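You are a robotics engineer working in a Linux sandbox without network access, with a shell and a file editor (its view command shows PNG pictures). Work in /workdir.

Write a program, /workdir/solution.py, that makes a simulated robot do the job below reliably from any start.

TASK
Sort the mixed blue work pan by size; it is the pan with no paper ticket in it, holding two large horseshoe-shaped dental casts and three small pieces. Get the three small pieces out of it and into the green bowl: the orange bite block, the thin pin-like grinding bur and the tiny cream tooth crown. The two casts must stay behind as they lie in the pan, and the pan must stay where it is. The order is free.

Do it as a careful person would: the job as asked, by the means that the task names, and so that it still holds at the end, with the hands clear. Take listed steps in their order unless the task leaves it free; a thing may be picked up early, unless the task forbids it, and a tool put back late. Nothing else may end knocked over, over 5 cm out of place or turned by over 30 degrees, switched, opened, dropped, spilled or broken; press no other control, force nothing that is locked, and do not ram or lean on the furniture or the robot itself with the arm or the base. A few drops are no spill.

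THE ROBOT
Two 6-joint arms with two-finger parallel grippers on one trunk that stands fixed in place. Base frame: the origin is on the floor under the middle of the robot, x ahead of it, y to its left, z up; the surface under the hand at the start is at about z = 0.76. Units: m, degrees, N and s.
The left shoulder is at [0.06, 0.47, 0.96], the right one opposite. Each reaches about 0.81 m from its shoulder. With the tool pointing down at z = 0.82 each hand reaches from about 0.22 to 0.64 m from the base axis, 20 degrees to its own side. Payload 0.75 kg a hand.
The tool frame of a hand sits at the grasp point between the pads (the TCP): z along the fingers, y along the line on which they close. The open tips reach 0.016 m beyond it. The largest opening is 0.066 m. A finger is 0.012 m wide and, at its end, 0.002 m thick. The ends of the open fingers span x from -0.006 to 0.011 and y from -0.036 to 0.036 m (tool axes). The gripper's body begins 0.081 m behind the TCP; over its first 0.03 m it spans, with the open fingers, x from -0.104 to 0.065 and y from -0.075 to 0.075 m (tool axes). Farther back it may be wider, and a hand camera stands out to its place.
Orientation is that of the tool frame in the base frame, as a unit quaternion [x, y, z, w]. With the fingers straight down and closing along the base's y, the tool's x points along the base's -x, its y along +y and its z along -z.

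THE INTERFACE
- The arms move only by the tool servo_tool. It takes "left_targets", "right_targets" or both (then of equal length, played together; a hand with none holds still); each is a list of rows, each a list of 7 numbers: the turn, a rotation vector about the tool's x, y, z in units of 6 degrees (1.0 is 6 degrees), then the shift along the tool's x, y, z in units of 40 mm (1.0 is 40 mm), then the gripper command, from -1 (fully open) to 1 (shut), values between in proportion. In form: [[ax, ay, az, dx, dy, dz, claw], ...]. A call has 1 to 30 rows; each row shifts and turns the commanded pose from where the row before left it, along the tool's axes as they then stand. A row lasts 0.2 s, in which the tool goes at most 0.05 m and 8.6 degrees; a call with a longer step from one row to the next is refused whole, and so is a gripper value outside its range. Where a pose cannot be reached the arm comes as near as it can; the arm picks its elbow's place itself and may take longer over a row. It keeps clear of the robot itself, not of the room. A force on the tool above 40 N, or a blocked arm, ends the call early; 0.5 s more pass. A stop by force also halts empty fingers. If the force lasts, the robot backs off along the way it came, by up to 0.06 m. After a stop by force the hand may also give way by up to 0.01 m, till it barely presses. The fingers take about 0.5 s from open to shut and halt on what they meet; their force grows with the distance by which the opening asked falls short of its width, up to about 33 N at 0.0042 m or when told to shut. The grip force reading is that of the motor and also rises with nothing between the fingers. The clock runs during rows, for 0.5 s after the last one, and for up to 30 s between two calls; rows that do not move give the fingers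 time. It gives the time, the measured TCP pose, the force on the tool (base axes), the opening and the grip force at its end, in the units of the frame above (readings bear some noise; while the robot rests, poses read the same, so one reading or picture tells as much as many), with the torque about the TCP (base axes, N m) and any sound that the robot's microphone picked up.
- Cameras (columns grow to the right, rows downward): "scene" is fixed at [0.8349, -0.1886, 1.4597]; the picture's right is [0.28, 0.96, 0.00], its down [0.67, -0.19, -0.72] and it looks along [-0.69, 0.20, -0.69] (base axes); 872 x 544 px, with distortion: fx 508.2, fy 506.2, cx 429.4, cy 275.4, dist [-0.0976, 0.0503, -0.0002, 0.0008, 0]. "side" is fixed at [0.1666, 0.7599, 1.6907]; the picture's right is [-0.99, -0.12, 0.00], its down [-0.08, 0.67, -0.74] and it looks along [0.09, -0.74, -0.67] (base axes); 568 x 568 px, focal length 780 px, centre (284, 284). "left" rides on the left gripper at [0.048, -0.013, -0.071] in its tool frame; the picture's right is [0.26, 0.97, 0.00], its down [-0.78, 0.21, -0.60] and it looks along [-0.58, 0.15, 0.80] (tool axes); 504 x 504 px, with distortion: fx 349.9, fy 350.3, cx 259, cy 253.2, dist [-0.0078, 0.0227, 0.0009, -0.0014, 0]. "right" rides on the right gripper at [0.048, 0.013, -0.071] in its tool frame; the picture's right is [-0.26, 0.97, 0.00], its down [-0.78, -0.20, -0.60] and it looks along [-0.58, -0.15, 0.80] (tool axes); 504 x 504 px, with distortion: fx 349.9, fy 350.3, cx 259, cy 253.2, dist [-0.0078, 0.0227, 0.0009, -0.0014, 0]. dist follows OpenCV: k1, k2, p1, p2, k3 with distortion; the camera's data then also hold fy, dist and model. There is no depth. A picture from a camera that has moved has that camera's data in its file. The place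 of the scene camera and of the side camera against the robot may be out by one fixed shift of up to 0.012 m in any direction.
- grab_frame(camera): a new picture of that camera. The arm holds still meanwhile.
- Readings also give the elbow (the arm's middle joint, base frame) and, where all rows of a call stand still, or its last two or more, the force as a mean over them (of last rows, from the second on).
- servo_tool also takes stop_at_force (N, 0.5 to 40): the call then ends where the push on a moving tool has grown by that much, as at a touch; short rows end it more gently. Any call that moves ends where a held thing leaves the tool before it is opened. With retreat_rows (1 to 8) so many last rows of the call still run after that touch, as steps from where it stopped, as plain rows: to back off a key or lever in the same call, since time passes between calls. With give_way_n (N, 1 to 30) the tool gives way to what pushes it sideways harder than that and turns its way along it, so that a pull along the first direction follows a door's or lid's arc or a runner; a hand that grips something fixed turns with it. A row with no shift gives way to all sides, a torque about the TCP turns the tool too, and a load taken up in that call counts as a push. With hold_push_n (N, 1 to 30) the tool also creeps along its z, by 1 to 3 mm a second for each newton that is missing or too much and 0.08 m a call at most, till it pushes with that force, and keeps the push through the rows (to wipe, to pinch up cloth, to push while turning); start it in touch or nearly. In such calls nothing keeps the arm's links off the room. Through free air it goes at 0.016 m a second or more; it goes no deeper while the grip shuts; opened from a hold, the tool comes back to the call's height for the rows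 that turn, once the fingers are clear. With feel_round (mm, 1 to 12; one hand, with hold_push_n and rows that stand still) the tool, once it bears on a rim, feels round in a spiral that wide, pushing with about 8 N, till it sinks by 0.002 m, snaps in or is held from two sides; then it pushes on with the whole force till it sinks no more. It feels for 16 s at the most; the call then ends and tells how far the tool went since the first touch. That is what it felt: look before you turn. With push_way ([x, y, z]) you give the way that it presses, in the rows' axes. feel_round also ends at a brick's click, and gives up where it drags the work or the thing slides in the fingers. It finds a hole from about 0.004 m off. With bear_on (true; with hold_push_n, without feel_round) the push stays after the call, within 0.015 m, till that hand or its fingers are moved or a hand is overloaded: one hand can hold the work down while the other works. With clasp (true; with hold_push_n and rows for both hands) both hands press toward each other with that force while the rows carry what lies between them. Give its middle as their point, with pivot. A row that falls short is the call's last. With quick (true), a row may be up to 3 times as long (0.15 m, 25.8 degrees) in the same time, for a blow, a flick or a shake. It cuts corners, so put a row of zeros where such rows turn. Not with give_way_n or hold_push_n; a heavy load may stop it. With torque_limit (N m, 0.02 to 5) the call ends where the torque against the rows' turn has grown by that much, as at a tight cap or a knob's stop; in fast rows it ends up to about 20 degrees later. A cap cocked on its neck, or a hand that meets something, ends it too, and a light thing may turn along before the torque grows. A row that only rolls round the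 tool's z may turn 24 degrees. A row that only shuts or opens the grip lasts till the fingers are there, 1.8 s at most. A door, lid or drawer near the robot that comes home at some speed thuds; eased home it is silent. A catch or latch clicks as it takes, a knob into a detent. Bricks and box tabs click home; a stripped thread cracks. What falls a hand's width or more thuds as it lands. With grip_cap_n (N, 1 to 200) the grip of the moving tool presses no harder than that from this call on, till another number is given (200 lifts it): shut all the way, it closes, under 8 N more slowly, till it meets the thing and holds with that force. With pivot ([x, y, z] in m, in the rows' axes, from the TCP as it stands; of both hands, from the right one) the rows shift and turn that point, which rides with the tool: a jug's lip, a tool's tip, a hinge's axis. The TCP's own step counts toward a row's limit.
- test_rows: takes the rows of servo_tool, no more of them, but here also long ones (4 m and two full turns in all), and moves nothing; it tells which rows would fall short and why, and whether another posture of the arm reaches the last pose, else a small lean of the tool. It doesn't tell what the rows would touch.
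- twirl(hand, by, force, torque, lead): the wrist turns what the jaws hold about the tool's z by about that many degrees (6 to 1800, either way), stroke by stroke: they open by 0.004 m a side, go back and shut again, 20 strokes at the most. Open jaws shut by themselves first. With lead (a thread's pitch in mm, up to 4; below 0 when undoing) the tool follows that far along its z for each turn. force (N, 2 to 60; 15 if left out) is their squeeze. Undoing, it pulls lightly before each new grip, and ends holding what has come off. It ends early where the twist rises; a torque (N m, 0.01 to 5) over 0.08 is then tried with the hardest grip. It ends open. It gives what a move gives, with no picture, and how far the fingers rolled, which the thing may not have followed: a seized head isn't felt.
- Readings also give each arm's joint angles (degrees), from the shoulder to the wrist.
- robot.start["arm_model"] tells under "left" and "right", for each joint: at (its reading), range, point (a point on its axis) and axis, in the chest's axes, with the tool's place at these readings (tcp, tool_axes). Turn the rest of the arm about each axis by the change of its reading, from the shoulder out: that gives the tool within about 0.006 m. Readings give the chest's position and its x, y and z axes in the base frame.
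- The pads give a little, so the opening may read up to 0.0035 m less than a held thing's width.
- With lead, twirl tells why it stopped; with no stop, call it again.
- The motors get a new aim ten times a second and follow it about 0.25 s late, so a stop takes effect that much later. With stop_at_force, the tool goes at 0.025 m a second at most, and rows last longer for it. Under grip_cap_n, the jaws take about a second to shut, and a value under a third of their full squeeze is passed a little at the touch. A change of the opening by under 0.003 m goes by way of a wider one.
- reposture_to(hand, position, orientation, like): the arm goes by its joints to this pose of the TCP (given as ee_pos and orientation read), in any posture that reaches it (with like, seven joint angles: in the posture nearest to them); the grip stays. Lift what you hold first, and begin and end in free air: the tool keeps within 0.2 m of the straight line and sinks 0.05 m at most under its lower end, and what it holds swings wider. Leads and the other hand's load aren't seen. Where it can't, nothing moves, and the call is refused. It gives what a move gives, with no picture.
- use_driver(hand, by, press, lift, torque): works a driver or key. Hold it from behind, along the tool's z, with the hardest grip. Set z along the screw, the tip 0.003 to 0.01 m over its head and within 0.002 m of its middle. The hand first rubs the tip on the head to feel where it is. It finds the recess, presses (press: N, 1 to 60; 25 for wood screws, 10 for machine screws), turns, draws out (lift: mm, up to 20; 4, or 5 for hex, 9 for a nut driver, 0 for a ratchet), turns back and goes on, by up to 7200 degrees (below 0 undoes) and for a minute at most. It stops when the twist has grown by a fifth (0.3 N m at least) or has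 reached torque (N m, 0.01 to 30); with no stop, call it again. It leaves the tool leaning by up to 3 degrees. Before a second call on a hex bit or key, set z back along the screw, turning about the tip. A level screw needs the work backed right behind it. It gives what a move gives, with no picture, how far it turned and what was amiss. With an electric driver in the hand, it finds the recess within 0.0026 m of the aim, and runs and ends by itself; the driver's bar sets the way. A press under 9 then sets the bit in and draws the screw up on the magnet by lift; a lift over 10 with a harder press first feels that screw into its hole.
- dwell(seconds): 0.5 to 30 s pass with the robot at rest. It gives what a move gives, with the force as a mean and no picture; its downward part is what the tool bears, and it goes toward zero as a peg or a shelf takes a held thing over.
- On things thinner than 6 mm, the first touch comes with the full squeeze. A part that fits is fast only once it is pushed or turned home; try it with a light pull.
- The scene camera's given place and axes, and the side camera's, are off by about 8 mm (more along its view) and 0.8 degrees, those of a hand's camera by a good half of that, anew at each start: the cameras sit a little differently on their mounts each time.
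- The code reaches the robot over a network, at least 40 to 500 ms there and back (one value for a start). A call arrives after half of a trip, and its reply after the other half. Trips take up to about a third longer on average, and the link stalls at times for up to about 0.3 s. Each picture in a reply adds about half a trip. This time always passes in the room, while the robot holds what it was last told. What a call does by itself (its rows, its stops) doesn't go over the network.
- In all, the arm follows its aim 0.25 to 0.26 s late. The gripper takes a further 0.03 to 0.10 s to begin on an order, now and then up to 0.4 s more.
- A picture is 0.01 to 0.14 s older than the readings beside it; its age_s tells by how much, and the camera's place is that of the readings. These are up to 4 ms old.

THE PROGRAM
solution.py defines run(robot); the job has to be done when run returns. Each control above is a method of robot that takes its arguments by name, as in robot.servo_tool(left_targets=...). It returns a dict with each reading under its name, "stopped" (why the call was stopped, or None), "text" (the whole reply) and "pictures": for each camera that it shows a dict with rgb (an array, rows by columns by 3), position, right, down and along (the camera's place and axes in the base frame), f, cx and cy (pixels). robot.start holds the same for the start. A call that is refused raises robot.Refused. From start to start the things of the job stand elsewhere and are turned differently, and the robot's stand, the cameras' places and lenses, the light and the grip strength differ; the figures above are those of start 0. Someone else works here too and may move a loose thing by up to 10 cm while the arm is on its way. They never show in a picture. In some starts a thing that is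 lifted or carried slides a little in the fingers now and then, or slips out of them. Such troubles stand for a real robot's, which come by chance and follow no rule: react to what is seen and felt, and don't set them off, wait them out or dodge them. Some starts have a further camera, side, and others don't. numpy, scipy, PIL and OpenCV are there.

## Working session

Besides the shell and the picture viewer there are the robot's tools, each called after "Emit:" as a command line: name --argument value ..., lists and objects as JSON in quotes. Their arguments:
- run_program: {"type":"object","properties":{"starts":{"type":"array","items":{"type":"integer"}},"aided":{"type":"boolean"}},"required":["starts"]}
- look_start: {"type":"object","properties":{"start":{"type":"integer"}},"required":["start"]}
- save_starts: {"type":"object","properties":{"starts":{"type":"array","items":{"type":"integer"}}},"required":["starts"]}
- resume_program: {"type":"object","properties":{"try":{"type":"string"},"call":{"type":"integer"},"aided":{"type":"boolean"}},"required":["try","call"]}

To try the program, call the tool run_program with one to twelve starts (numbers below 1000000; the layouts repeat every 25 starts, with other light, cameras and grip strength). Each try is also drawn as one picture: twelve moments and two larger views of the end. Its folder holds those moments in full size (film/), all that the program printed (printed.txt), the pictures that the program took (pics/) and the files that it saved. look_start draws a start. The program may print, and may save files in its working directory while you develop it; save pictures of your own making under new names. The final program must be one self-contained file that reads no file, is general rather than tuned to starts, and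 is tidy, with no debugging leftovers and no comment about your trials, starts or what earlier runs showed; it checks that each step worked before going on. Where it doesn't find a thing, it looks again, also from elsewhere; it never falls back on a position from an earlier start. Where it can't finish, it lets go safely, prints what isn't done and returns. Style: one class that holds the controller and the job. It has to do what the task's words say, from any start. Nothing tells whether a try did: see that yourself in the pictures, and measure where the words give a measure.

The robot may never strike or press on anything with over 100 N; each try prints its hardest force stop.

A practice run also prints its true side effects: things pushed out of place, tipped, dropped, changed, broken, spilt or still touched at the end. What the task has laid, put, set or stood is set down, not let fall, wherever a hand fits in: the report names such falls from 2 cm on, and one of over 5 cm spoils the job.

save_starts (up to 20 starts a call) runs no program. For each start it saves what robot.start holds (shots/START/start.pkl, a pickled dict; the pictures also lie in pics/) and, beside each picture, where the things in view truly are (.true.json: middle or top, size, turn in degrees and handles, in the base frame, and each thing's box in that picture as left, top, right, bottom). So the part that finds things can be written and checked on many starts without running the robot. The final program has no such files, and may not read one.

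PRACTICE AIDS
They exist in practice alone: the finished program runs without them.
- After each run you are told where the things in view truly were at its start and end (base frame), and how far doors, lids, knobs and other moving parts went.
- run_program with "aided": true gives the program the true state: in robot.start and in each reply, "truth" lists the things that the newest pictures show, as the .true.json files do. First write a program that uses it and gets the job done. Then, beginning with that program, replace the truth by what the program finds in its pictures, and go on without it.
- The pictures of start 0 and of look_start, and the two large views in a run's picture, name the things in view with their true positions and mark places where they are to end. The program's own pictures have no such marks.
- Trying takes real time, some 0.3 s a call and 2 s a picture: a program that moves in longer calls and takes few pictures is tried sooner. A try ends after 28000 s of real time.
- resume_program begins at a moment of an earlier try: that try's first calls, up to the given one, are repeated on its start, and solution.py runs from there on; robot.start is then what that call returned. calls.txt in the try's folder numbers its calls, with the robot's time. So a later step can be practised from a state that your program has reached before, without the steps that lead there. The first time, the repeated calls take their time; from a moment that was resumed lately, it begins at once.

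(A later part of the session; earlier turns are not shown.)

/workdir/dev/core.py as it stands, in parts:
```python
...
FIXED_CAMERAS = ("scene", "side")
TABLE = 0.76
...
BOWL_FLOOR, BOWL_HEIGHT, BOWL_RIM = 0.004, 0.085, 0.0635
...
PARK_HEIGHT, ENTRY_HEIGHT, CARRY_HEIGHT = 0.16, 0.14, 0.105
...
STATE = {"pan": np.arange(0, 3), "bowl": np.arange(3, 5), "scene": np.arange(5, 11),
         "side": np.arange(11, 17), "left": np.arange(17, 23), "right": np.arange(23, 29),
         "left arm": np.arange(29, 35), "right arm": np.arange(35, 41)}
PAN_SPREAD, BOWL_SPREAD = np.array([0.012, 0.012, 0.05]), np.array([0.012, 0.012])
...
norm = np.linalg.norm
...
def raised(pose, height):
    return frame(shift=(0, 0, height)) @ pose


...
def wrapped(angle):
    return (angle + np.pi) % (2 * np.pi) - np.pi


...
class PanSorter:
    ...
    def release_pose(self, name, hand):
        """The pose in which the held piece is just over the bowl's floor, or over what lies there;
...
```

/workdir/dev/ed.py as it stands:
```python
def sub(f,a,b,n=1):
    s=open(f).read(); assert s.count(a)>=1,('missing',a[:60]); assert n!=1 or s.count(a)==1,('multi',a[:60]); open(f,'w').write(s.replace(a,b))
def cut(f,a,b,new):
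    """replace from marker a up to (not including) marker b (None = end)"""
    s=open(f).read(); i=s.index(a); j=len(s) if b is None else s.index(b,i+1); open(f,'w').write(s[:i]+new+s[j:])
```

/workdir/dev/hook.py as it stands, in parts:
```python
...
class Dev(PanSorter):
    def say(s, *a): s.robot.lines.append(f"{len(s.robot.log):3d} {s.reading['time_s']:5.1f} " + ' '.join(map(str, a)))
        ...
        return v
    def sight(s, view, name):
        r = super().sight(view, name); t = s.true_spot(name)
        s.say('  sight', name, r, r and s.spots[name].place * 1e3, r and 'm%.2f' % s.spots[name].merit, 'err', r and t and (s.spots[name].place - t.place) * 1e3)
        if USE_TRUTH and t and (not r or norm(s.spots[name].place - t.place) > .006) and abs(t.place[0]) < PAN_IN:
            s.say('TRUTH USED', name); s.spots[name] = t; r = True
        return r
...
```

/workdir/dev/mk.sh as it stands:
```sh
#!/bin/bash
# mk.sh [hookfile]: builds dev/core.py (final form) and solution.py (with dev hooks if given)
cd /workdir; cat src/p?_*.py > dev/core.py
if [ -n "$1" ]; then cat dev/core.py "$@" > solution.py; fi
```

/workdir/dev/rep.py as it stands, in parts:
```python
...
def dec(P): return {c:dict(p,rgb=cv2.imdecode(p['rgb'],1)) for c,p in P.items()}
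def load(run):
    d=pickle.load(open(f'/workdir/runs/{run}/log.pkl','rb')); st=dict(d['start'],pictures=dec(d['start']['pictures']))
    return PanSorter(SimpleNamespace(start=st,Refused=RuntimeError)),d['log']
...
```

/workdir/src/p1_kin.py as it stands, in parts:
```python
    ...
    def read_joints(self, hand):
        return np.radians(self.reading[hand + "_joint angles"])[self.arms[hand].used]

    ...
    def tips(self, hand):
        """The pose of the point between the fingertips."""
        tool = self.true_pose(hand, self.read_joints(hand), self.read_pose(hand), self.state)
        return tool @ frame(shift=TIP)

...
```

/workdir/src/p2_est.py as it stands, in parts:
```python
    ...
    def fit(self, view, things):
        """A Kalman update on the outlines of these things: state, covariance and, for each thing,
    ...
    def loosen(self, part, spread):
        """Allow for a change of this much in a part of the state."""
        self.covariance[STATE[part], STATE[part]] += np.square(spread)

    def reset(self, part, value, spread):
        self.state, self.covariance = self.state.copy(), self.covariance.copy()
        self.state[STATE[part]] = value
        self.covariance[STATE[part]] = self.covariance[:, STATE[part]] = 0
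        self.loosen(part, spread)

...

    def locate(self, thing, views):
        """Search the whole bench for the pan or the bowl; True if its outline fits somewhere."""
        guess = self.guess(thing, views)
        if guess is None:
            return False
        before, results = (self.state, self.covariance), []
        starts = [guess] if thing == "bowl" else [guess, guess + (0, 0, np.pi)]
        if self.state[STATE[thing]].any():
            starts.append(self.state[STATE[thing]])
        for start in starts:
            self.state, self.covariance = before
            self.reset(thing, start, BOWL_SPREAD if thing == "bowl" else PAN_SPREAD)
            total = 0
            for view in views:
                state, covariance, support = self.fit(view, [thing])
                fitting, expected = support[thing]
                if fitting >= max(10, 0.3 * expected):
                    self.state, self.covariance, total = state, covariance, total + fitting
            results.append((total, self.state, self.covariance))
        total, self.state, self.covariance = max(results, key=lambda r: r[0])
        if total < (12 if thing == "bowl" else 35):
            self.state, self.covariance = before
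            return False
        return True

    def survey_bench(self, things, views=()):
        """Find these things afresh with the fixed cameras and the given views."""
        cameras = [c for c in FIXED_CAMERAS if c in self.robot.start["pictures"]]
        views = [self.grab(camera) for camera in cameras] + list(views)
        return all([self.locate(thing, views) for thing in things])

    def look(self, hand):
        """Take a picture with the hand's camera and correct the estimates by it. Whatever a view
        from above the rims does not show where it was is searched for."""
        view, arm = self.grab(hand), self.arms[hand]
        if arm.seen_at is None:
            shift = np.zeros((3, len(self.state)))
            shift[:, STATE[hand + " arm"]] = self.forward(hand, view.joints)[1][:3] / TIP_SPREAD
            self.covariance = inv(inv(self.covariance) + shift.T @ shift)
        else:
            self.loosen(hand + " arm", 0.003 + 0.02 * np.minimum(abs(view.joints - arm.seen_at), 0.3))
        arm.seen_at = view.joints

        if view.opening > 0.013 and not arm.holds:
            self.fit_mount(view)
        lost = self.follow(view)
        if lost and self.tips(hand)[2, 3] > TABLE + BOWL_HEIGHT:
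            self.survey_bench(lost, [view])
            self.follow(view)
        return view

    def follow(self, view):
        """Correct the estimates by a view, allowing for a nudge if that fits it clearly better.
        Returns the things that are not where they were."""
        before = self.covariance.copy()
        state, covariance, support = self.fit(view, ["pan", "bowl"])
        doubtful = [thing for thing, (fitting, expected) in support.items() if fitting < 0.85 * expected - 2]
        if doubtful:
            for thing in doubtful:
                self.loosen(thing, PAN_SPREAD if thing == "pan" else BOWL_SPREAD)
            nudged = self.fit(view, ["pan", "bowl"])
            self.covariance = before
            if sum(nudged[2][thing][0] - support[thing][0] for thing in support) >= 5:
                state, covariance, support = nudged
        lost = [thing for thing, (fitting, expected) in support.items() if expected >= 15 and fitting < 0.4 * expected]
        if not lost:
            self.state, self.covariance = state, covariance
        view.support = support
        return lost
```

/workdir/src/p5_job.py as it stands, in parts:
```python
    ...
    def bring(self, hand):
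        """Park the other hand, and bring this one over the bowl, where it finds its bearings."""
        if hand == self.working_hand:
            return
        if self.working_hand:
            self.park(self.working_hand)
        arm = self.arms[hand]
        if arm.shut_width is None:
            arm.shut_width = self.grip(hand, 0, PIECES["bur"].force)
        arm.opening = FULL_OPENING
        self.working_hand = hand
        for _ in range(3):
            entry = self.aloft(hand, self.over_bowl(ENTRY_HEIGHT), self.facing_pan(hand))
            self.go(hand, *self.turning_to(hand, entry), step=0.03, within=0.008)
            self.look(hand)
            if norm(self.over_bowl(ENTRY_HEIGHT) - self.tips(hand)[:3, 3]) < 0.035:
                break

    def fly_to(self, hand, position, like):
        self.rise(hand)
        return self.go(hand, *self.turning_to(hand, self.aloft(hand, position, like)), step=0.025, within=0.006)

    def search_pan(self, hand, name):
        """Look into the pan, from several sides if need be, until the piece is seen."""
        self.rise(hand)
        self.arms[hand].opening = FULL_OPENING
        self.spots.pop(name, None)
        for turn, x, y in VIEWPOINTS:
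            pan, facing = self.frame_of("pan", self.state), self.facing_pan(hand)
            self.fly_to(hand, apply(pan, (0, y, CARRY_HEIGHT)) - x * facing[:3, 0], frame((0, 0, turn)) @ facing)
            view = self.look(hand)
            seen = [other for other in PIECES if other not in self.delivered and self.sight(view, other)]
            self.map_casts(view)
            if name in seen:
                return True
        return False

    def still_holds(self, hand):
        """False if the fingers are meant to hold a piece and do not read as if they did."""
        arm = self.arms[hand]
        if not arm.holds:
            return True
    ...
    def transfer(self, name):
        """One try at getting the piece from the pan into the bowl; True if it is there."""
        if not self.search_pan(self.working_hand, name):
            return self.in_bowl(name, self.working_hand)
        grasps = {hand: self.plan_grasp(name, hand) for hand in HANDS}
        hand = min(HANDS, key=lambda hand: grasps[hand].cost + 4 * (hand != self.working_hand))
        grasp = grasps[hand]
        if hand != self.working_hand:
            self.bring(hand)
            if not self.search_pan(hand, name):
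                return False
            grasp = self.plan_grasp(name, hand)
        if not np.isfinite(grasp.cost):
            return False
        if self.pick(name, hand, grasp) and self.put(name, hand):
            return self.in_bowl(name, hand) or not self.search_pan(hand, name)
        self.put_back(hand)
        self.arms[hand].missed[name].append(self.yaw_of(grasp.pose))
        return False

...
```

```bash
cd /workdir; cp -r src dev/src_v3; cat > /tmp/e1.py <<'EOF'
import sys; sys.path.insert(0,'dev')
from ed import *
f='src/p2_est.py'
cut(f,'    def locate(self, thing, views):','    def survey_bench','''    def locate(self, thing, views):
        """Search the whole bench for the pan or the bowl; True if its outline fits somewhere.
        What is known of its place is kept, unless the outline fits clearly better elsewhere."""
        before, known = (self.state, self.covariance), self.state[STATE[thing]]

        def fitted(start):
            self.reset(thing, start, BOWL_SPREAD if thing == "bowl" else PAN_SPREAD)
            total = 0
            for view in views:
                state, covariance, support = self.fit(view, [thing])
                fitting, expected = support[thing]
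                if fitting >= max(10, 0.3 * expected):
                    self.state, self.covariance, total = state, covariance, total + fitting
            result = SimpleNamespace(total=total, state=self.state, covariance=self.covariance)
            self.state, self.covariance = before
            return result

        guess = self.guess(thing, views)
        if guess is None:
            return False
        best = max(map(fitted, [guess] if thing == "bowl" else [guess, guess + (0, 0, np.pi)]), key=lambda r: r.total)
        moved = True
        if known.any():
            near = fitted(known)
            best = best if best.total > 1.2 * near.total + 5 else near
            moved = (abs(wrapped(best.state[STATE[thing]] - known)) > PAN_SPREAD[:len(known)]).any()
        found = best.total >= (12 if thing == "bowl" else 35)
        if found and moved:
            self.state, self.covariance = best.state, best.covariance
        return found

''')
cut(f,'''        lost = self.follow(view)
        if lost and self.tips''',None,'''        self.follow(view)
        lost = [thing for thing, (fitting, expected) in view.support.items() if fitting < 0.5 * expected - 1.5]
        if lost and self.tips(hand)[2, 3] > TABLE + BOWL_HEIGHT:
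            self.survey_bench(lost, [view])
            self.follow(view)
        return view

    def follow(self, view):
        """Correct the estimates by a view, allowing for a nudge if that fits it clearly better,
        unless a thing is plainly not where it was. The view keeps how well each thing fits."""
        before = self.covariance.copy()
        state, covariance, support = self.fit(view, ["pan", "bowl"])
        doubtful = [thing for thing, (fitting, expected) in support.items() if fitting < 0.85 * expected - 2]
        if doubtful:
            for thing in doubtful:
                self.loosen(thing, PAN_SPREAD if thing == "pan" else BOWL_SPREAD)
            nudged = self.fit(view, ["pan", "bowl"])
            self.covariance = before
            if sum(nudged[2][thing][0] - support[thing][0] for thing in support) >= 5:
                state, covariance, support = nudged
        if all(expected < 15 or fitting >= 0.4 * expected for fitting, expected in support.values()):
            self.state, self.covariance = state, covariance
        view.support = support

''')
f='src/p5_job.py'
sub(f,'''            self.look(hand)
            target = self.release_pose(name, hand)
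            if target is None:
                return False
            above = raised(target, TABLE + CARRY_HEIGHT - target[2, 3])
            near = norm(above[:3, 3] - self.tips(hand)[:3, 3]) < 0.02
''','''            view = self.look(hand)
            fitting, expected = view.support["bowl"]
            in_sight = fitting >= max(8, 0.6 * expected)
            if not in_sight:
                self.survey_bench(["bowl"], [view])
            target = self.release_pose(name, hand)
            if target is None:
                return False
            above = raised(target, TABLE + CARRY_HEIGHT - target[2, 3])
            near = in_sight and norm(above[:3, 3] - self.tips(hand)[:3, 3]) < 0.02
''')
sub(f,'''            if name in seen:
                return True
        return False
''','''            if name in seen:
                return True
            self.survey_bench(["pan"], [view])
        return False
''')
EOF
python3 /tmp/e1.py; dev/mk.sh; export OMP_NUM_THREADS=1; cat > dev/t_move.py <<'EOF'
# offline: shift the estimate before logged high looks, and see whether look() recovers
import sys; sys.path.insert(0,'dev')
from rep import *
np.set_printoptions(precision=0,suppress=True)
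rng=np.random.default_rng(0)
for run in sys.argv[1:]:
    j,log=load(run); fixed={}
    for e in log[:8]:
        if e['kw'].get('camera') in FIXED_CAMERAS: fixed[e['kw']['camera']]=dec(e['o']['pictures'])
    out=[]
    for i,e in enumerate(log):
        if 'after' not in e or 'bring' in e['stack']: continue
        h=e['kw']['camera']; j.reading=e['reading']; j.state=e['after'].copy()
        if j.tips(h)[2,3]<TABLE+.095: continue
        where=[n for n in e['stack'] if n in('put','line_up','search_pan')][-1]; thing='bowl' if where=='put' else 'pan'
        for k in range(3):
            j.state=e['after'].copy(); j.covariance=e['cov'].copy(); j.arms[h].seen_at=j.read_joints(h); j.arms[h].holds='x'
            pics=dict(fixed,**{h:dec(e['o']['pictures'])}); n=[0]
            def gf(camera): n[0]+=1; return dict(pictures=pics[camera])
            j.robot.grab_frame=gf
            a=rng.uniform(0,2*np.pi); d=rng.uniform(.015,.1)*np.array([np.cos(a),np.sin(a)])*(k>0); t0=j.tips(h)[:3,3]
            rel0=j.state[STATE[thing][:2]]-t0[:2]; j.state[STATE[thing][:2]]+=d
            v=j.look(h); ok=True
            if where=='put':
                f,x=v.support['bowl']; ok=f>=max(8,.6*x)
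                if not ok: j.survey_bench(['bowl'],[v]); j.follow(v)
            t1=j.tips(h)[:3,3]; left=(j.state[STATE[thing][:2]]-t1[:2]-rel0)*1e3
            if norm(left)>4 or abs(t1[2]-t0[2])>.003 or (k==0 and n[0]>1): print(run,i+1,where,'shift',d*1e3,'left',left,'tips',(t1-t0)*1e3,{k:(int(a),b) for k,(a,b) in v.support.items()},'pics',n[0],ok)
            out.append(norm(left))
    print(run,len(out),'bad',sum(x>4 for x in out))
EOF
(timeout 500 python3 dev/t_move.py 013_start14 013_start15 > /tmp/tm0.txt 2>&1 &  timeout 500 python3 dev/t_move.py 013_start16 013_start27 > /tmp/tm1.txt 2>&1; wait); cat /tmp/tm0.txt /tmp/tm1.txt
```

```text
013_start14 14 line_up shift [  6. -14.] left [  4. -11.] tips [ 2. -2.  3.] {'pan': (13, 13), 'bowl': (0, 0)} pics 1 True
013_start14 50 search_pan shift [-33. -61.] left [ -1. -59.] tips [-1. -1.  0.] {'pan': (22, 36), 'bowl': (0, 0)} pics 1 True
013_start14 52 line_up shift [-28. -65.] left [ -1. -66.] tips [-1. -0.  0.] {'pan': (18, 19), 'bowl': (0, 0)} pics 1 True
013_start14 84 search_pan shift [ 42. -18.] left [  1. -17.] tips [1. 0. 1.] {'pan': (27, 27), 'bowl': (0, 0)} pics 1 True
013_start14 84 search_pan shift [-38. -18.] left [  0. -16.] tips [-1. -1.  0.] {'pan': (27, 27), 'bowl': (0, 0)} pics 1 True
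013_start14 27 bad 5
013_start15 11 search_pan shift [ 2. 19.] left [ 1. 19.] tips [2. 1. 1.] {'pan': (27, 27), 'bowl': (0, 0)} pics 1 True
013_start15 13 search_pan shift [-22.  69.] left [-0. 69.] tips [-0.  0. -0.] {'pan': (26, 51), 'bowl': (10, 10)} pics 1 True
013_start15 50 search_pan shift [  3. -57.] left [  1. -58.] tips [1. 1. 0.] {'pan': (24, 31), 'bowl': (0, 0)} pics 1 True
013_start15 52 line_up shift [-23. -91.] left [ -2. -92.] tips [-1. -0. -1.] {'pan': (15, 33), 'bowl': (0, 0)} pics 1 True
013_start15 86 line_up shift [-6. 60.] left [-2. 62.] tips [-2. -1. -1.] {'pan': (20, 34), 'bowl': (0, 0)} pics 1 True
013_start15 30 bad 5
013_start16 11 search_pan shift [16.  4.] left [10.  7.] tips [7. 0. 6.] {'pan': (30, 31), 'bowl': (0, 0)} pics 1 True
013_start16 11 search_pan shift [ 36. -85.] left [  2. -83.] tips [0. 0. 0.] {'pan': (24, 39), 'bowl': (0, 0)} pics 1 True
013_start16 14 line_up shift [-91. -26.] left [0. 9.] tips [-5.  4.  0.] {'pan': (4, 4), 'bowl': (14, 14)} pics 3 True
013_start16 14 line_up shift [  6. -14.] left [-0.  9.] tips [-2.  1.  0.] {'pan': (4, 4), 'bowl': (14, 14)} pics 3 True
013_start16 51 search_pan shift [25.  5.] left [1. 6.] tips [ 1. -0.  1.] {'pan': (28, 29), 'bowl': (0, 0)} pics 1 True
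013_start16 51 search_pan shift [-33. -61.] left [ -1. -59.] tips [-0. -1. -0.] {'pan': (26, 33), 'bowl': (0, 0)} pics 1 True
013_start16 59 search_pan shift [-28. -65.] left [ -0. -58.] tips [-2. -1.  1.] {'pan': (25, 29), 'bowl': (0, 0)} pics 1 True
013_start16 61 line_up shift [50. 57.] left [-1.  8.] tips [-2.  2. -0.] {'pan': (32, 33), 'bowl': (0, 0)} pics 3 True
013_start16 96 search_pan shift [10. 67.] left [ 5. 64.] tips [4. 2. 2.] {'pan': (24, 45), 'bowl': (0, 0)} pics 1 True
013_start16 103 search_pan shift [  8. -34.] left [  4. -35.] tips [3. 1. 3.] {'pan': (28, 29), 'bowl': (0, 0)} pics 1 True
013_start16 103 search_pan shift [ 14. -14.] left [  8. -12.] tips [ 7. -1.  5.] {'pan': (30, 31), 'bowl': (0, 0)} pics 1 True
013_start16 105 line_up shift [ 2. 19.] left [ 4. 14.] tips [-1.  6.  4.] {'pan': (44, 45), 'bowl': (0, 0)} pics 1 True
013_start16 33 bad 12
013_start27 11 search_pan shift [-65. -68.] left [-64. -68.] tips [-0. -0.  0.] {'pan': (22, 43), 'bowl': (0, 0)} pics 1 True
013_start27 13 line_up shift [-51.   0.] left [-23. -24.] tips [-0.  0.  0.] {'pan': (21, 22), 'bowl': (0, 0)} pics 1 True
013_start27 13 line_up shift [-73. -68.] left [-70. -69.] tips [-3. -1. -0.] {'pan': (19, 32), 'bowl': (0, 0)} pics 1 True
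013_start27 48 search_pan shift [58. 51.] left [-4. -2.] tips [2. 4. 1.] {'pan': (27, 29), 'bowl': (0, 0)} pics 3 True
013_start27 82 search_pan shift [-6. 60.] left [27. 29.] tips [-2.  0. -0.] {'pan': (22, 31), 'bowl': (0, 0)} pics 1 True
013_start27 84 line_up shift [-13. -11.] left [-7. -6.] tips [-3. -7. -2.] {'pan': (36, 36), 'bowl': (0, 0)} pics 1 True
013_start27 27 bad 6
```

```bash
cd /workdir; cat > /tmp/e2.py <<'EOF'
import sys; sys.path.insert(0,'dev')
from ed import *
f='src/p5_job.py'
sub(f,'''                return True
            self.survey_bench(["pan"], [view])
        return False
''','''                return True
        return False
''')
sub(f,'''        if not self.search_pan(self.working_hand, name):
            return self.in_bowl''','''        self.survey_bench(["pan"])
        if not self.search_pan(self.working_hand, name):
            return self.in_bowl''')
f='dev/hook.py'
sub(f,'''    def sight(s, view, name):''','''    def locate(s, thing, views):
        old = s.state[STATE[thing]].copy(); t0 = time.process_time(); r = super().locate(thing, views)
        if old.any(): s.say('  locate', thing, r, (s.state[STATE[thing]] - old) * 1e3, 'cpu %.1f' % (time.process_time() - t0))
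        if old.any() and (s.state[STATE[thing]] != old).any(): s.say('MOVED False', thing, (s.state[STATE[thing]] - old) * 1e3)
        return r
    def sight(s, view, name):''')
EOF
python3 /tmp/e2.py; dev/mk.sh dev/hook.py; python3 -c "import ast;ast.parse(open('/workdir/solution.py').read())"
```

```text
(no output)
```

Emit:
run_program --starts '[51,52,53,54,55,56]'

```text
start 51: the program ran to its end; ended at 240 s after 136 calls; force stops 0; side effects: none; picture: runs/015_start51/film.png
truly, at the start (base frame, m): bite block middle [0.406, 0.04, 0.769], turned -90.0 degrees; green mixing bowl middle [0.262, 0.08, 0.803], turned -90.0 degrees; grinding bur middle [0.392, 0.095, 0.764], turned -90.0 degrees; porcelain crown middle [0.405, 0.14, 0.768], turned -90.0 degrees; dental cast middle [0.375, -0.079, 0.777], turned 61.0 degrees; dental cast middle [0.439, -0.025, 0.777], turned -79.0 degrees; lamp head middle [0.423, 0.24, 1.257], turned to -0.0 degrees (shut 0.0, open 35.0); lamp button middle [0.407, 0.2, 1.302], slid to -0.0 (shut 0.0, open 0.003); blue work pan middle [0.405, 0.04, 0.797], turned 0.0 degrees; blue spatula middle [0.558, -0.055, 0.771], turned 26.0 degrees; paper tissue middle [0.545, -0.042, 0.768]; locking tweezers leaf middle [0.468, -0.255, 0.768], turned to 4.5 degrees (shut 0.0, open 4.0); locking tweezers middle [0.464, -0.252, 0.761], turned 89.0 degrees; paper tissue middle [0.57, -0.057, 0.769]; stirring stick middle [0.59, -0.187, 0.82], turned -1.0 degrees; glass slab middle [0.572, -0.048, 0.763], turned -97.0 degrees
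truly, at the end (base frame, m): bite block middle [0.261, 0.075, 0.776], turned -93.0 degrees; green mixing bowl middle [0.262, 0.08, 0.803], turned -90.0 degrees; grinding bur middle [0.257, 0.077, 0.765], turned -111.0 degrees; porcelain crown middle [0.257, 0.086, 0.769], turned -36.0 degrees; dental cast middle [0.375, -0.076, 0.777], turned 61.0 degrees; dental cast middle [0.439, -0.023, 0.777], turned -79.0 degrees; pink flask lid middle [0.388, -0.543, 0.975], turned -90.0 degrees; pink flask middle [0.388, -0.543, 0.866], turned -90.0 degrees; powder jar lid middle [0.488, -0.344, 0.84], turned to 128.0 degrees (shut 0.0, open 170.0); syringe cap middle [0.464, 0.364, 0.767], turned 92.0 degrees; glaze syringe middle [0.466, 0.313, 0.767], turned 92.0 degrees; tweezers slide lock middle [0.467, -0.314, 0.765], slid to 0.0 (shut 0.0, open 0.08); orange lid middle [0.497, -0.463, 0.889], turned -90.0 degrees; ceramic-tipped tweezers leaf middle [0.485, 0.312, 0.767], turned to 4.5 degrees (shut 0.0, open 4.0); lid middle [0.509, 0.272, 0.82], turned -115.0 degrees; syringe plunger middle [0.468, 0.235, 0.767], slid to -0.0 (shut 0.0, open 0.045)
truly, parts that move: lamp head turns from 0 (shut) to 35 (open) degrees: -0 at the start, -0 to -0 on the way, -0 at the end; lamp button slides from 0 (shut) to 3 (open) mm: -0 at the start, -0 to -0 on the way, -0 at the end; locking tweezers leaf turns from 0 (shut) to 4 (open) degrees: 4.5 at the start, 4.5 to 4.5 on the way, 4.5 at the end; syringe plunger slides from 0 (shut) to 45 (open) mm: -0 at the start, -0 to -0 on the way, -0 at the end; ceramic-tipped tweezers leaf turns from 0 (shut) to 4 (open) degrees: 4.5 at the start, 4.5 to 4.5 on the way, 4.5 at the end; powder jar lid turns from 0 (shut) to 170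 (open) degrees: 128 at the start, 128 to 128 on the way, 128 at the end; tweezers slide lock slides from 0 (shut) to 80 (open) mm: 0 at the start, 0 to 0 on the way, 0 at the end
All three pieces are in the bowl.
t 239.9 calls 136 ['LINE_UP crown left -> False ', 'PICK crown left -> False ']

start 52: the program ran to its end; ended at 239 s after 144 calls; force stops 0; side effects: none; picture: runs/015_start52/film.png
truly, at the start (base frame, m): bite block middle [0.386, -0.33, 0.769], turned -135.0 degrees; green mixing bowl middle [0.313, -0.199, 0.803], turned -135.0 degrees; grinding bur middle [0.415, -0.281, 0.764], turned -135.0 degrees; porcelain crown middle [0.456, -0.258, 0.768], turned -135.0 degrees; dental cast middle [0.28, -0.391, 0.777], turned 16.0 degrees; dental cast middle [0.363, -0.399, 0.777], turned -124.0 degrees; stirring stick middle [0.356, -0.62, 0.82], turned -46.0 degrees; stirring stick middle [0.347, -0.629, 0.819], turned -43.0 degrees; blue spatula middle [0.426, -0.504, 0.771], turned -19.0 degrees; paper tissue middle [0.427, -0.486, 0.768]; lamp button middle [0.5, -0.217, 1.302], slid to -0.0 (shut 0.0, open 0.003); blue work pan middle [0.385, -0.329, 0.797], turned -45.0 degrees; paper tissue middle [0.433, -0.514, 0.769]; powder jar lid middle [0.173, -0.659, 0.84], turned to 128.0 degrees (shut 0.0, open 170.0); glass slab middle [0.441, -0.509, 0.763], turned -142.0 degrees; powder spoon middle [0.201, -0.659, 0.819], turned -126.0 degrees
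truly, at the end (base frame, m): bite block middle [0.319, -0.206, 0.776], turned -125.0 degrees; green mixing bowl middle [0.313, -0.199, 0.803], turned -135.0 degrees; grinding bur middle [0.318, -0.204, 0.765], turned -157.0 degrees; dental cast middle [0.277, -0.397, 0.777], turned 16.0 degrees; dental cast middle [0.357, -0.406, 0.777], turned -123.0 degrees; blue work pan middle [0.378, -0.336, 0.797], turned -45.0 degrees; locking tweezers leaf middle [0.222, -0.581, 0.768], turned to 4.5 degrees (shut 0.0, open 4.0); locking tweezers middle [0.221, -0.577, 0.761], turned 44.0 degrees; blue spatula middle [0.426, -0.504, 0.771], turned -19.0 degrees; paper tissue middle [0.427, -0.486, 0.768]; paper tissue middle [0.433, -0.514, 0.769]; glass slab middle [0.441, -0.509, 0.763], turned -142.0 degrees; stirring stick middle [0.356, -0.62, 0.82], turned -46.0 degrees; tweezers slide lock middle [0.178, -0.623, 0.765], slid to 0.0 (shut 0.0, open 0.08); stirring stick middle [0.347, -0.629, 0.819], turned -43.0 degrees; powder jar lid middle [0.173, -0.659, 0.84], turned to 128.0 degrees (shut 0.0, open 170.0)
truly, parts that move: lamp button slides from 0 (shut) to 3 (open) mm: -0 at the start, -0 to -0 on the way, -0 at the end; powder jar lid turns from 0 (shut) to 170 (open) degrees: 128 at the start, 128 to 128 on the way, 128 at the end; locking tweezers leaf turns from 0 (shut) to 4 (open) degrees: 4.5 at the start, 4.5 to 4.5 on the way, 4.5 at the end; tweezers slide lock slides from 0 (shut) to 80 (open) mm: 0 at the start, 0 to 0 on the way, 0 at the end; syringe plunger slides from 0 (shut) to 45 (open) mm: -0 at the start, -0 to -0 on the way, -0 at the end; ceramic-tipped tweezers leaf turns from 0 (shut) to 4 (open) degrees: 4.5 at the start, 4.5 to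 4.5 on the way, 4.5 at the end
All three pieces are in the bowl.
t 238.9 calls 144 ['PICK bur right -> False ']

start 53: the program ran to its end; ended at 545 s after 290 calls; force stops 7, the hardest at 48 N; side effects: mixing bowl was pushed out of place; mixing bowl is still touched; picture: runs/015_start53/film.png
truly, at the start (base frame, m): bite block middle [0.456, -0.06, 0.769], turned -90.0 degrees; green mixing bowl middle [0.312, -0.02, 0.803], turned -90.0 degrees; grinding bur middle [0.442, -0.005, 0.764], turned -90.0 degrees; porcelain crown middle [0.455, 0.04, 0.768], turned -90.0 degrees; dental cast middle [0.425, -0.179, 0.777], turned 61.0 degrees; dental cast middle [0.489, -0.125, 0.777], turned -79.0 degrees; lamp head middle [0.473, 0.14, 1.257], turned to -0.0 degrees (shut 0.0, open 35.0); blue work pan middle [0.455, -0.06, 0.797], turned 0.0 degrees; lid middle [0.559, 0.172, 0.82], turned -115.0 degrees; syringe plunger middle [0.518, 0.135, 0.767], slid to -0.0 (shut 0.0, open 0.045); glaze syringe middle [0.516, 0.213, 0.767], turned 91.0 degrees; thinner bottle middle [0.559, 0.172, 0.792], turned -115.0 degrees; locking tweezers leaf middle [0.518, -0.355, 0.768], turned to 4.5 degrees (shut 0.0, open 4.0); ceramic-tipped tweezers leaf middle [0.535, 0.212, 0.767], turned to 4.5 degrees (shut 0.0, open 4.0); locking tweezers middle [0.514, -0.352, 0.761], turned 89.0 degrees; blue spatula middle [0.608, -0.155, 0.771], turned 26.0 degrees
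truly, at the end (base frame, m): bite block middle [0.226, 0.024, 0.775], turned -36.0 degrees; green mixing bowl middle [0.237, 0.031, 0.803], turned -57.0 degrees; dental cast middle [0.443, -0.182, 0.777], turned 49.0 degrees; dental cast middle [0.517, -0.143, 0.777], turned -91.0 degrees; locking tweezers leaf middle [0.518, -0.355, 0.768], turned to 4.5 degrees (shut 0.0, open 4.0); locking tweezers middle [0.514, -0.352, 0.761], turned 89.0 degrees; powder jar lid middle [0.538, -0.444, 0.84], turned to 128.0 degrees (shut 0.0, open 170.0); syringe cap middle [0.514, 0.264, 0.767], turned 91.0 degrees; tweezers slide lock middle [0.517, -0.415, 0.765], slid to 0.0 (shut 0.0, open 0.08); stone die middle [0.533, 0.399, 0.773], turned -70.0 degrees; powder spoon middle [0.558, -0.424, 0.819], turned -81.0 degrees; glaze syringe middle [0.516, 0.213, 0.767], turned 91.0 degrees; porcelain powder jar middle [0.556, -0.41, 0.79], turned -160.0 degrees; pink flask middle [0.438, -0.643, 0.866], turned -90.0 degrees; ceramic-tipped tweezers leaf middle [0.535, 0.212, 0.767], turned to 4.5 degrees (shut 0.0, open 4.0); ceramic-tipped tweezers middle [0.539, 0.208, 0.761], turned -90.0 degrees
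truly, parts that move: lamp head turns from 0 (shut) to 35 (open) degrees: -0 at the start, -0 to -0 on the way, -0 at the end; syringe plunger slides from 0 (shut) to 45 (open) mm: -0 at the start, -0 to -0 on the way, -0 at the end; locking tweezers leaf turns from 0 (shut) to 4 (open) degrees: 4.5 at the start, 4.5 to 4.5 on the way, 4.5 at the end; ceramic-tipped tweezers leaf turns from 0 (shut) to 4 (open) degrees: 4.5 at the start, 4.5 to 4.5 on the way, 4.5 at the end; powder jar lid turns from 0 (shut) to 170 (open) degrees: 128 at the start, 128 to 128 on the way, 128 at the end; tweezers slide lock slides from 0 (shut) to 80 (open) mm: 0 at the start, 0 to 0 on the way, 0 at the end
All three pieces are in the bowl.
t 544.8 calls 290 ['LINE_UP bite block right -> False ', 'PICK bite block right -> False ', 'SEARCH_PAN left bite block -> False ', 'SEARCH_PAN left bite block -> False ', 'STOP stopped in row 4 (left hand): the force on the tool pas', 'MOVED False bowl [-73.1  41.1]']

start 54: the program ran to its end; ended at 192 s after 123 calls; force stops 0; side effects: none; picture: runs/015_start54/film.png
truly, at the start (base frame, m): bite block middle [0.406, -0.01, 0.769], turned -90.0 degrees; green mixing bowl middle [0.262, 0.03, 0.803], turned -90.0 degrees; grinding bur middle [0.392, 0.045, 0.764], turned -90.0 degrees; porcelain crown middle [0.405, 0.09, 0.768], turned -90.0 degrees; dental cast middle [0.375, -0.129, 0.777], turned 61.0 degrees; dental cast middle [0.439, -0.075, 0.777], turned -79.0 degrees; lamp head middle [0.423, 0.19, 1.257], turned to -0.0 degrees (shut 0.0, open 35.0); lamp button middle [0.407, 0.15, 1.302], slid to -0.0 (shut 0.0, open 0.003); blue work pan middle [0.405, -0.01, 0.797], turned 0.0 degrees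; lid middle [0.509, 0.222, 0.82], turned -115.0 degrees; syringe plunger middle [0.468, 0.185, 0.767], slid to -0.0 (shut 0.0, open 0.045); thinner bottle middle [0.509, 0.222, 0.792], turned -115.0 degrees; glaze syringe middle [0.466, 0.263, 0.767], turned 91.0 degrees; paper tissue middle [0.545, -0.092, 0.768]; blue spatula middle [0.558, -0.105, 0.771], turned 26.0 degrees; ceramic-tipped tweezers leaf middle [0.485, 0.262, 0.767], turned to 4.5 degrees (shut 0.0, open 4.0)
truly, at the end (base frame, m): bite block middle [0.27, 0.03, 0.776], turned -89.0 degrees; green mixing bowl middle [0.262, 0.03, 0.803], turned -90.0 degrees; grinding bur middle [0.259, 0.023, 0.766], turned -85.0 degrees; porcelain crown middle [0.258, 0.033, 0.769], turned -90.0 degrees; dental cast middle [0.375, -0.128, 0.777], turned 61.0 degrees; dental cast middle [0.439, -0.074, 0.777], turned -79.0 degrees; powder jar lid middle [0.488, -0.394, 0.84], turned to 128.0 degrees (shut 0.0, open 170.0); pink flask lid middle [0.388, -0.593, 0.975], turned -90.0 degrees; syringe cap middle [0.464, 0.314, 0.767], turned 91.0 degrees; tweezers slide lock middle [0.467, -0.365, 0.765], slid to 0.0 (shut 0.0, open 0.08); locking tweezers leaf middle [0.468, -0.305, 0.768], turned to 4.5 degrees (shut 0.0, open 4.0); locking tweezers middle [0.464, -0.302, 0.761], turned 89.0 degrees; pink flask middle [0.388, -0.593, 0.866], turned -90.0 degrees; glaze syringe middle [0.466, 0.263, 0.767], turned 91.0 degrees; powder spoon middle [0.508, -0.374, 0.819], turned -81.0 degrees; orange lid middle [0.497, -0.513, 0.889], turned -90.0 degrees
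truly, parts that move: lamp head turns from 0 (shut) to 35 (open) degrees: -0 at the start, -0 to -0 on the way, -0 at the end; lamp button slides from 0 (shut) to 3 (open) mm: -0 at the start, -0 to -0 on the way, -0 at the end; syringe plunger slides from 0 (shut) to 45 (open) mm: -0 at the start, -0 to -0 on the way, -0 at the end; ceramic-tipped tweezers leaf turns from 0 (shut) to 4 (open) degrees: 4.5 at the start, 4.5 to 4.5 on the way, 4.5 at the end; powder jar lid turns from 0 (shut) to 170 (open) degrees: 128 at the start, 128 to 128 on the way, 128 at the end; tweezers slide lock slides from 0 (shut) to 80 (open) mm: 0 at the start, 0 to 0 on the way, 0 at the end; locking tweezers leaf turns from 0 (shut) to 4 (open) degrees: 4.5 at the start, 4.5 to 4.5 on the way, 4.5 at the end
All three pieces are in the bowl.
t 192.2 calls 123 []

start 55: the program ran to its end; ended at 222 s after 125 calls; force stops 0; side effects: none; picture: runs/015_start55/film.png
truly, at the start (base frame, m): bite block middle [0.456, -0.01, 0.769], turned -90.0 degrees; green mixing bowl middle [0.312, 0.03, 0.803], turned -90.0 degrees; grinding bur middle [0.442, 0.045, 0.764], turned -90.0 degrees; porcelain crown middle [0.455, 0.09, 0.768], turned -90.0 degrees; dental cast middle [0.425, -0.129, 0.777], turned 61.0 degrees; dental cast middle [0.489, -0.075, 0.777], turned -79.0 degrees; lamp head middle [0.473, 0.19, 1.257], turned to -0.0 degrees (shut 0.0, open 35.0); lamp button middle [0.457, 0.15, 1.302], slid to -0.0 (shut 0.0, open 0.003); blue work pan middle [0.455, -0.01, 0.797], turned 0.0 degrees; locking tweezers leaf middle [0.518, -0.305, 0.768], turned to 4.5 degrees (shut 0.0, open 4.0); locking tweezers middle [0.514, -0.302, 0.761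], turned 89.0 degrees; blue spatula middle [0.608, -0.105, 0.771], turned 26.0 degrees; paper tissue middle [0.595, -0.092, 0.768]; powder jar lid middle [0.538, -0.394, 0.84], turned to 128.0 degrees (shut 0.0, open 170.0); stirring stick middle [0.64, -0.237, 0.82], turned -1.0 degrees; stirring stick middle [0.64, -0.249, 0.819], turned 2.0 degrees
truly, at the end (base frame, m): bite block middle [0.336, 0.027, 0.778], turned -100.0 degrees; green mixing bowl middle [0.312, 0.03, 0.803], turned -90.0 degrees; grinding bur middle [0.32, 0.033, 0.765], turned -69.0 degrees; porcelain crown middle [0.307, 0.035, 0.769], turned -91.0 degrees; dental cast middle [0.425, -0.133, 0.777], turned 61.0 degrees; dental cast middle [0.49, -0.08, 0.777], turned -79.0 degrees; pink flask lid middle [0.438, -0.593, 0.975], turned -90.0 degrees; powder jar lid middle [0.538, -0.394, 0.84], turned to 128.0 degrees (shut 0.0, open 170.0); syringe cap middle [0.514, 0.314, 0.767], turned 92.0 degrees; pink flask middle [0.438, -0.593, 0.866], turned -90.0 degrees; locking tweezers leaf middle [0.518, -0.305, 0.768], turned to 4.5 degrees (shut 0.0, open 4.0); tweezers slide lock middle [0.517, -0.364, 0.765], slid to 0.0 (shut 0.0, open 0.08); locking tweezers middle [0.514, -0.302, 0.761], turned 89.0 degrees; glaze syringe middle [0.516, 0.263, 0.767], turned 92.0 degrees; powder spoon middle [0.558, -0.374, 0.819], turned -81.0 degrees; ceramic-tipped tweezers leaf middle [0.535, 0.262, 0.767], turned to 4.5 degrees (shut 0.0, open 4.0)
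truly, parts that move: lamp head turns from 0 (shut) to 35 (open) degrees: -0 at the start, -0 to -0 on the way, -0 at the end; lamp button slides from 0 (shut) to 3 (open) mm: -0 at the start, -0 to -0 on the way, -0 at the end; locking tweezers leaf turns from 0 (shut) to 4 (open) degrees: 4.5 at the start, 4.5 to 4.5 on the way, 4.5 at the end; powder jar lid turns from 0 (shut) to 170 (open) degrees: 128 at the start, 128 to 128 on the way, 128 at the end; syringe plunger slides from 0 (shut) to 45 (open) mm: -0 at the start, -0 to -0 on the way, -0 at the end; ceramic-tipped tweezers leaf turns from 0 (shut) to 4 (open) degrees: 4.5 at the start, 4.5 to 4.5 on the way, 4.5 at the end; tweezers slide lock slides from 0 (shut) to 80 (open) mm: 0 at the start, 0 to 0 on the way, 0 at the end
All three pieces are in the bowl.
t 221.7 calls 125 []

start 56: the program ran to its end; ended at 253 s after 121 calls; force stops 0; side effects: none; picture: runs/015_start56/film.png
truly, at the start (base frame, m): bite block middle [0.406, 0.04, 0.769], turned -90.0 degrees; green mixing bowl middle [0.262, 0.08, 0.803], turned -90.0 degrees; grinding bur middle [0.392, 0.095, 0.764], turned -90.0 degrees; porcelain crown middle [0.405, 0.14, 0.768], turned -90.0 degrees; dental cast middle [0.375, -0.079, 0.777], turned 61.0 degrees; dental cast middle [0.439, -0.025, 0.777], turned -79.0 degrees; lamp head middle [0.423, 0.24, 1.257], turned to -0.0 degrees (shut 0.0, open 35.0); lamp button middle [0.407, 0.2, 1.302], slid to -0.0 (shut 0.0, open 0.003); blue work pan middle [0.405, 0.04, 0.797], turned 0.0 degrees; blue spatula middle [0.558, -0.055, 0.771], turned 26.0 degrees; paper tissue middle [0.545, -0.042, 0.768]; paper tissue middle [0.57, -0.058, 0.769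]; stirring stick middle [0.59, -0.187, 0.82], turned -1.0 degrees; glass slab middle [0.572, -0.048, 0.763], turned -97.0 degrees; stirring stick middle [0.59, -0.199, 0.819], turned 2.0 degrees; locking tweezers leaf middle [0.468, -0.255, 0.768], turned to 4.5 degrees (shut 0.0, open 4.0)
truly, at the end (base frame, m): bite block middle [0.258, 0.08, 0.777], turned -90.0 degrees; green mixing bowl middle [0.262, 0.08, 0.803], turned -90.0 degrees; porcelain crown middle [0.265, 0.088, 0.769], turned -4.0 degrees; dental cast middle [0.375, -0.077, 0.777], turned 61.0 degrees; dental cast middle [0.439, -0.024, 0.777], turned -79.0 degrees; pink flask middle [0.388, -0.543, 0.866], turned -90.0 degrees; powder jar lid middle [0.488, -0.344, 0.84], turned to 128.0 degrees (shut 0.0, open 170.0); syringe cap middle [0.464, 0.364, 0.767], turned 91.0 degrees; glaze syringe middle [0.466, 0.313, 0.767], turned 91.0 degrees; orange lid middle [0.497, -0.463, 0.889], turned -90.0 degrees; tweezers slide lock middle [0.467, -0.315, 0.765], slid to 0.0 (shut 0.0, open 0.08); powder spoon middle [0.508, -0.324, 0.819], turned -81.0 degrees; locking tweezers leaf middle [0.468, -0.255, 0.768], turned to 4.5 degrees (shut 0.0, open 4.0); ceramic-tipped tweezers leaf middle [0.485, 0.312, 0.767], turned to 4.5 degrees (shut 0.0, open 4.0); syringe plunger middle [0.468, 0.235, 0.767], slid to -0.0 (shut 0.0, open 0.045); lid middle [0.509, 0.272, 0.82], turned -115.0 degrees
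truly, parts that move: lamp head turns from 0 (shut) to 35 (open) degrees: -0 at the start, -0 to -0 on the way, -0 at the end; lamp button slides from 0 (shut) to 3 (open) mm: -0 at the start, -0 to -0 on the way, -0 at the end; locking tweezers leaf turns from 0 (shut) to 4 (open) degrees: 4.5 at the start, 4.5 to 4.5 on the way, 4.5 at the end; syringe plunger slides from 0 (shut) to 45 (open) mm: -0 at the start, -0 to -0 on the way, -0 at the end; ceramic-tipped tweezers leaf turns from 0 (shut) to 4 (open) degrees: 4.5 at the start, 4.5 to 4.5 on the way, 4.5 at the end; powder jar lid turns from 0 (shut) to 170 (open) degrees: 128 at the start, 128 to 128 on the way, 128 at the end; tweezers slide lock slides from 0 (shut) to 80 (open) mm: 0 at the start, 0 to 0 on the way, 0 at the end
All three pieces are in the bowl.
t 253.1 calls 121 []
```

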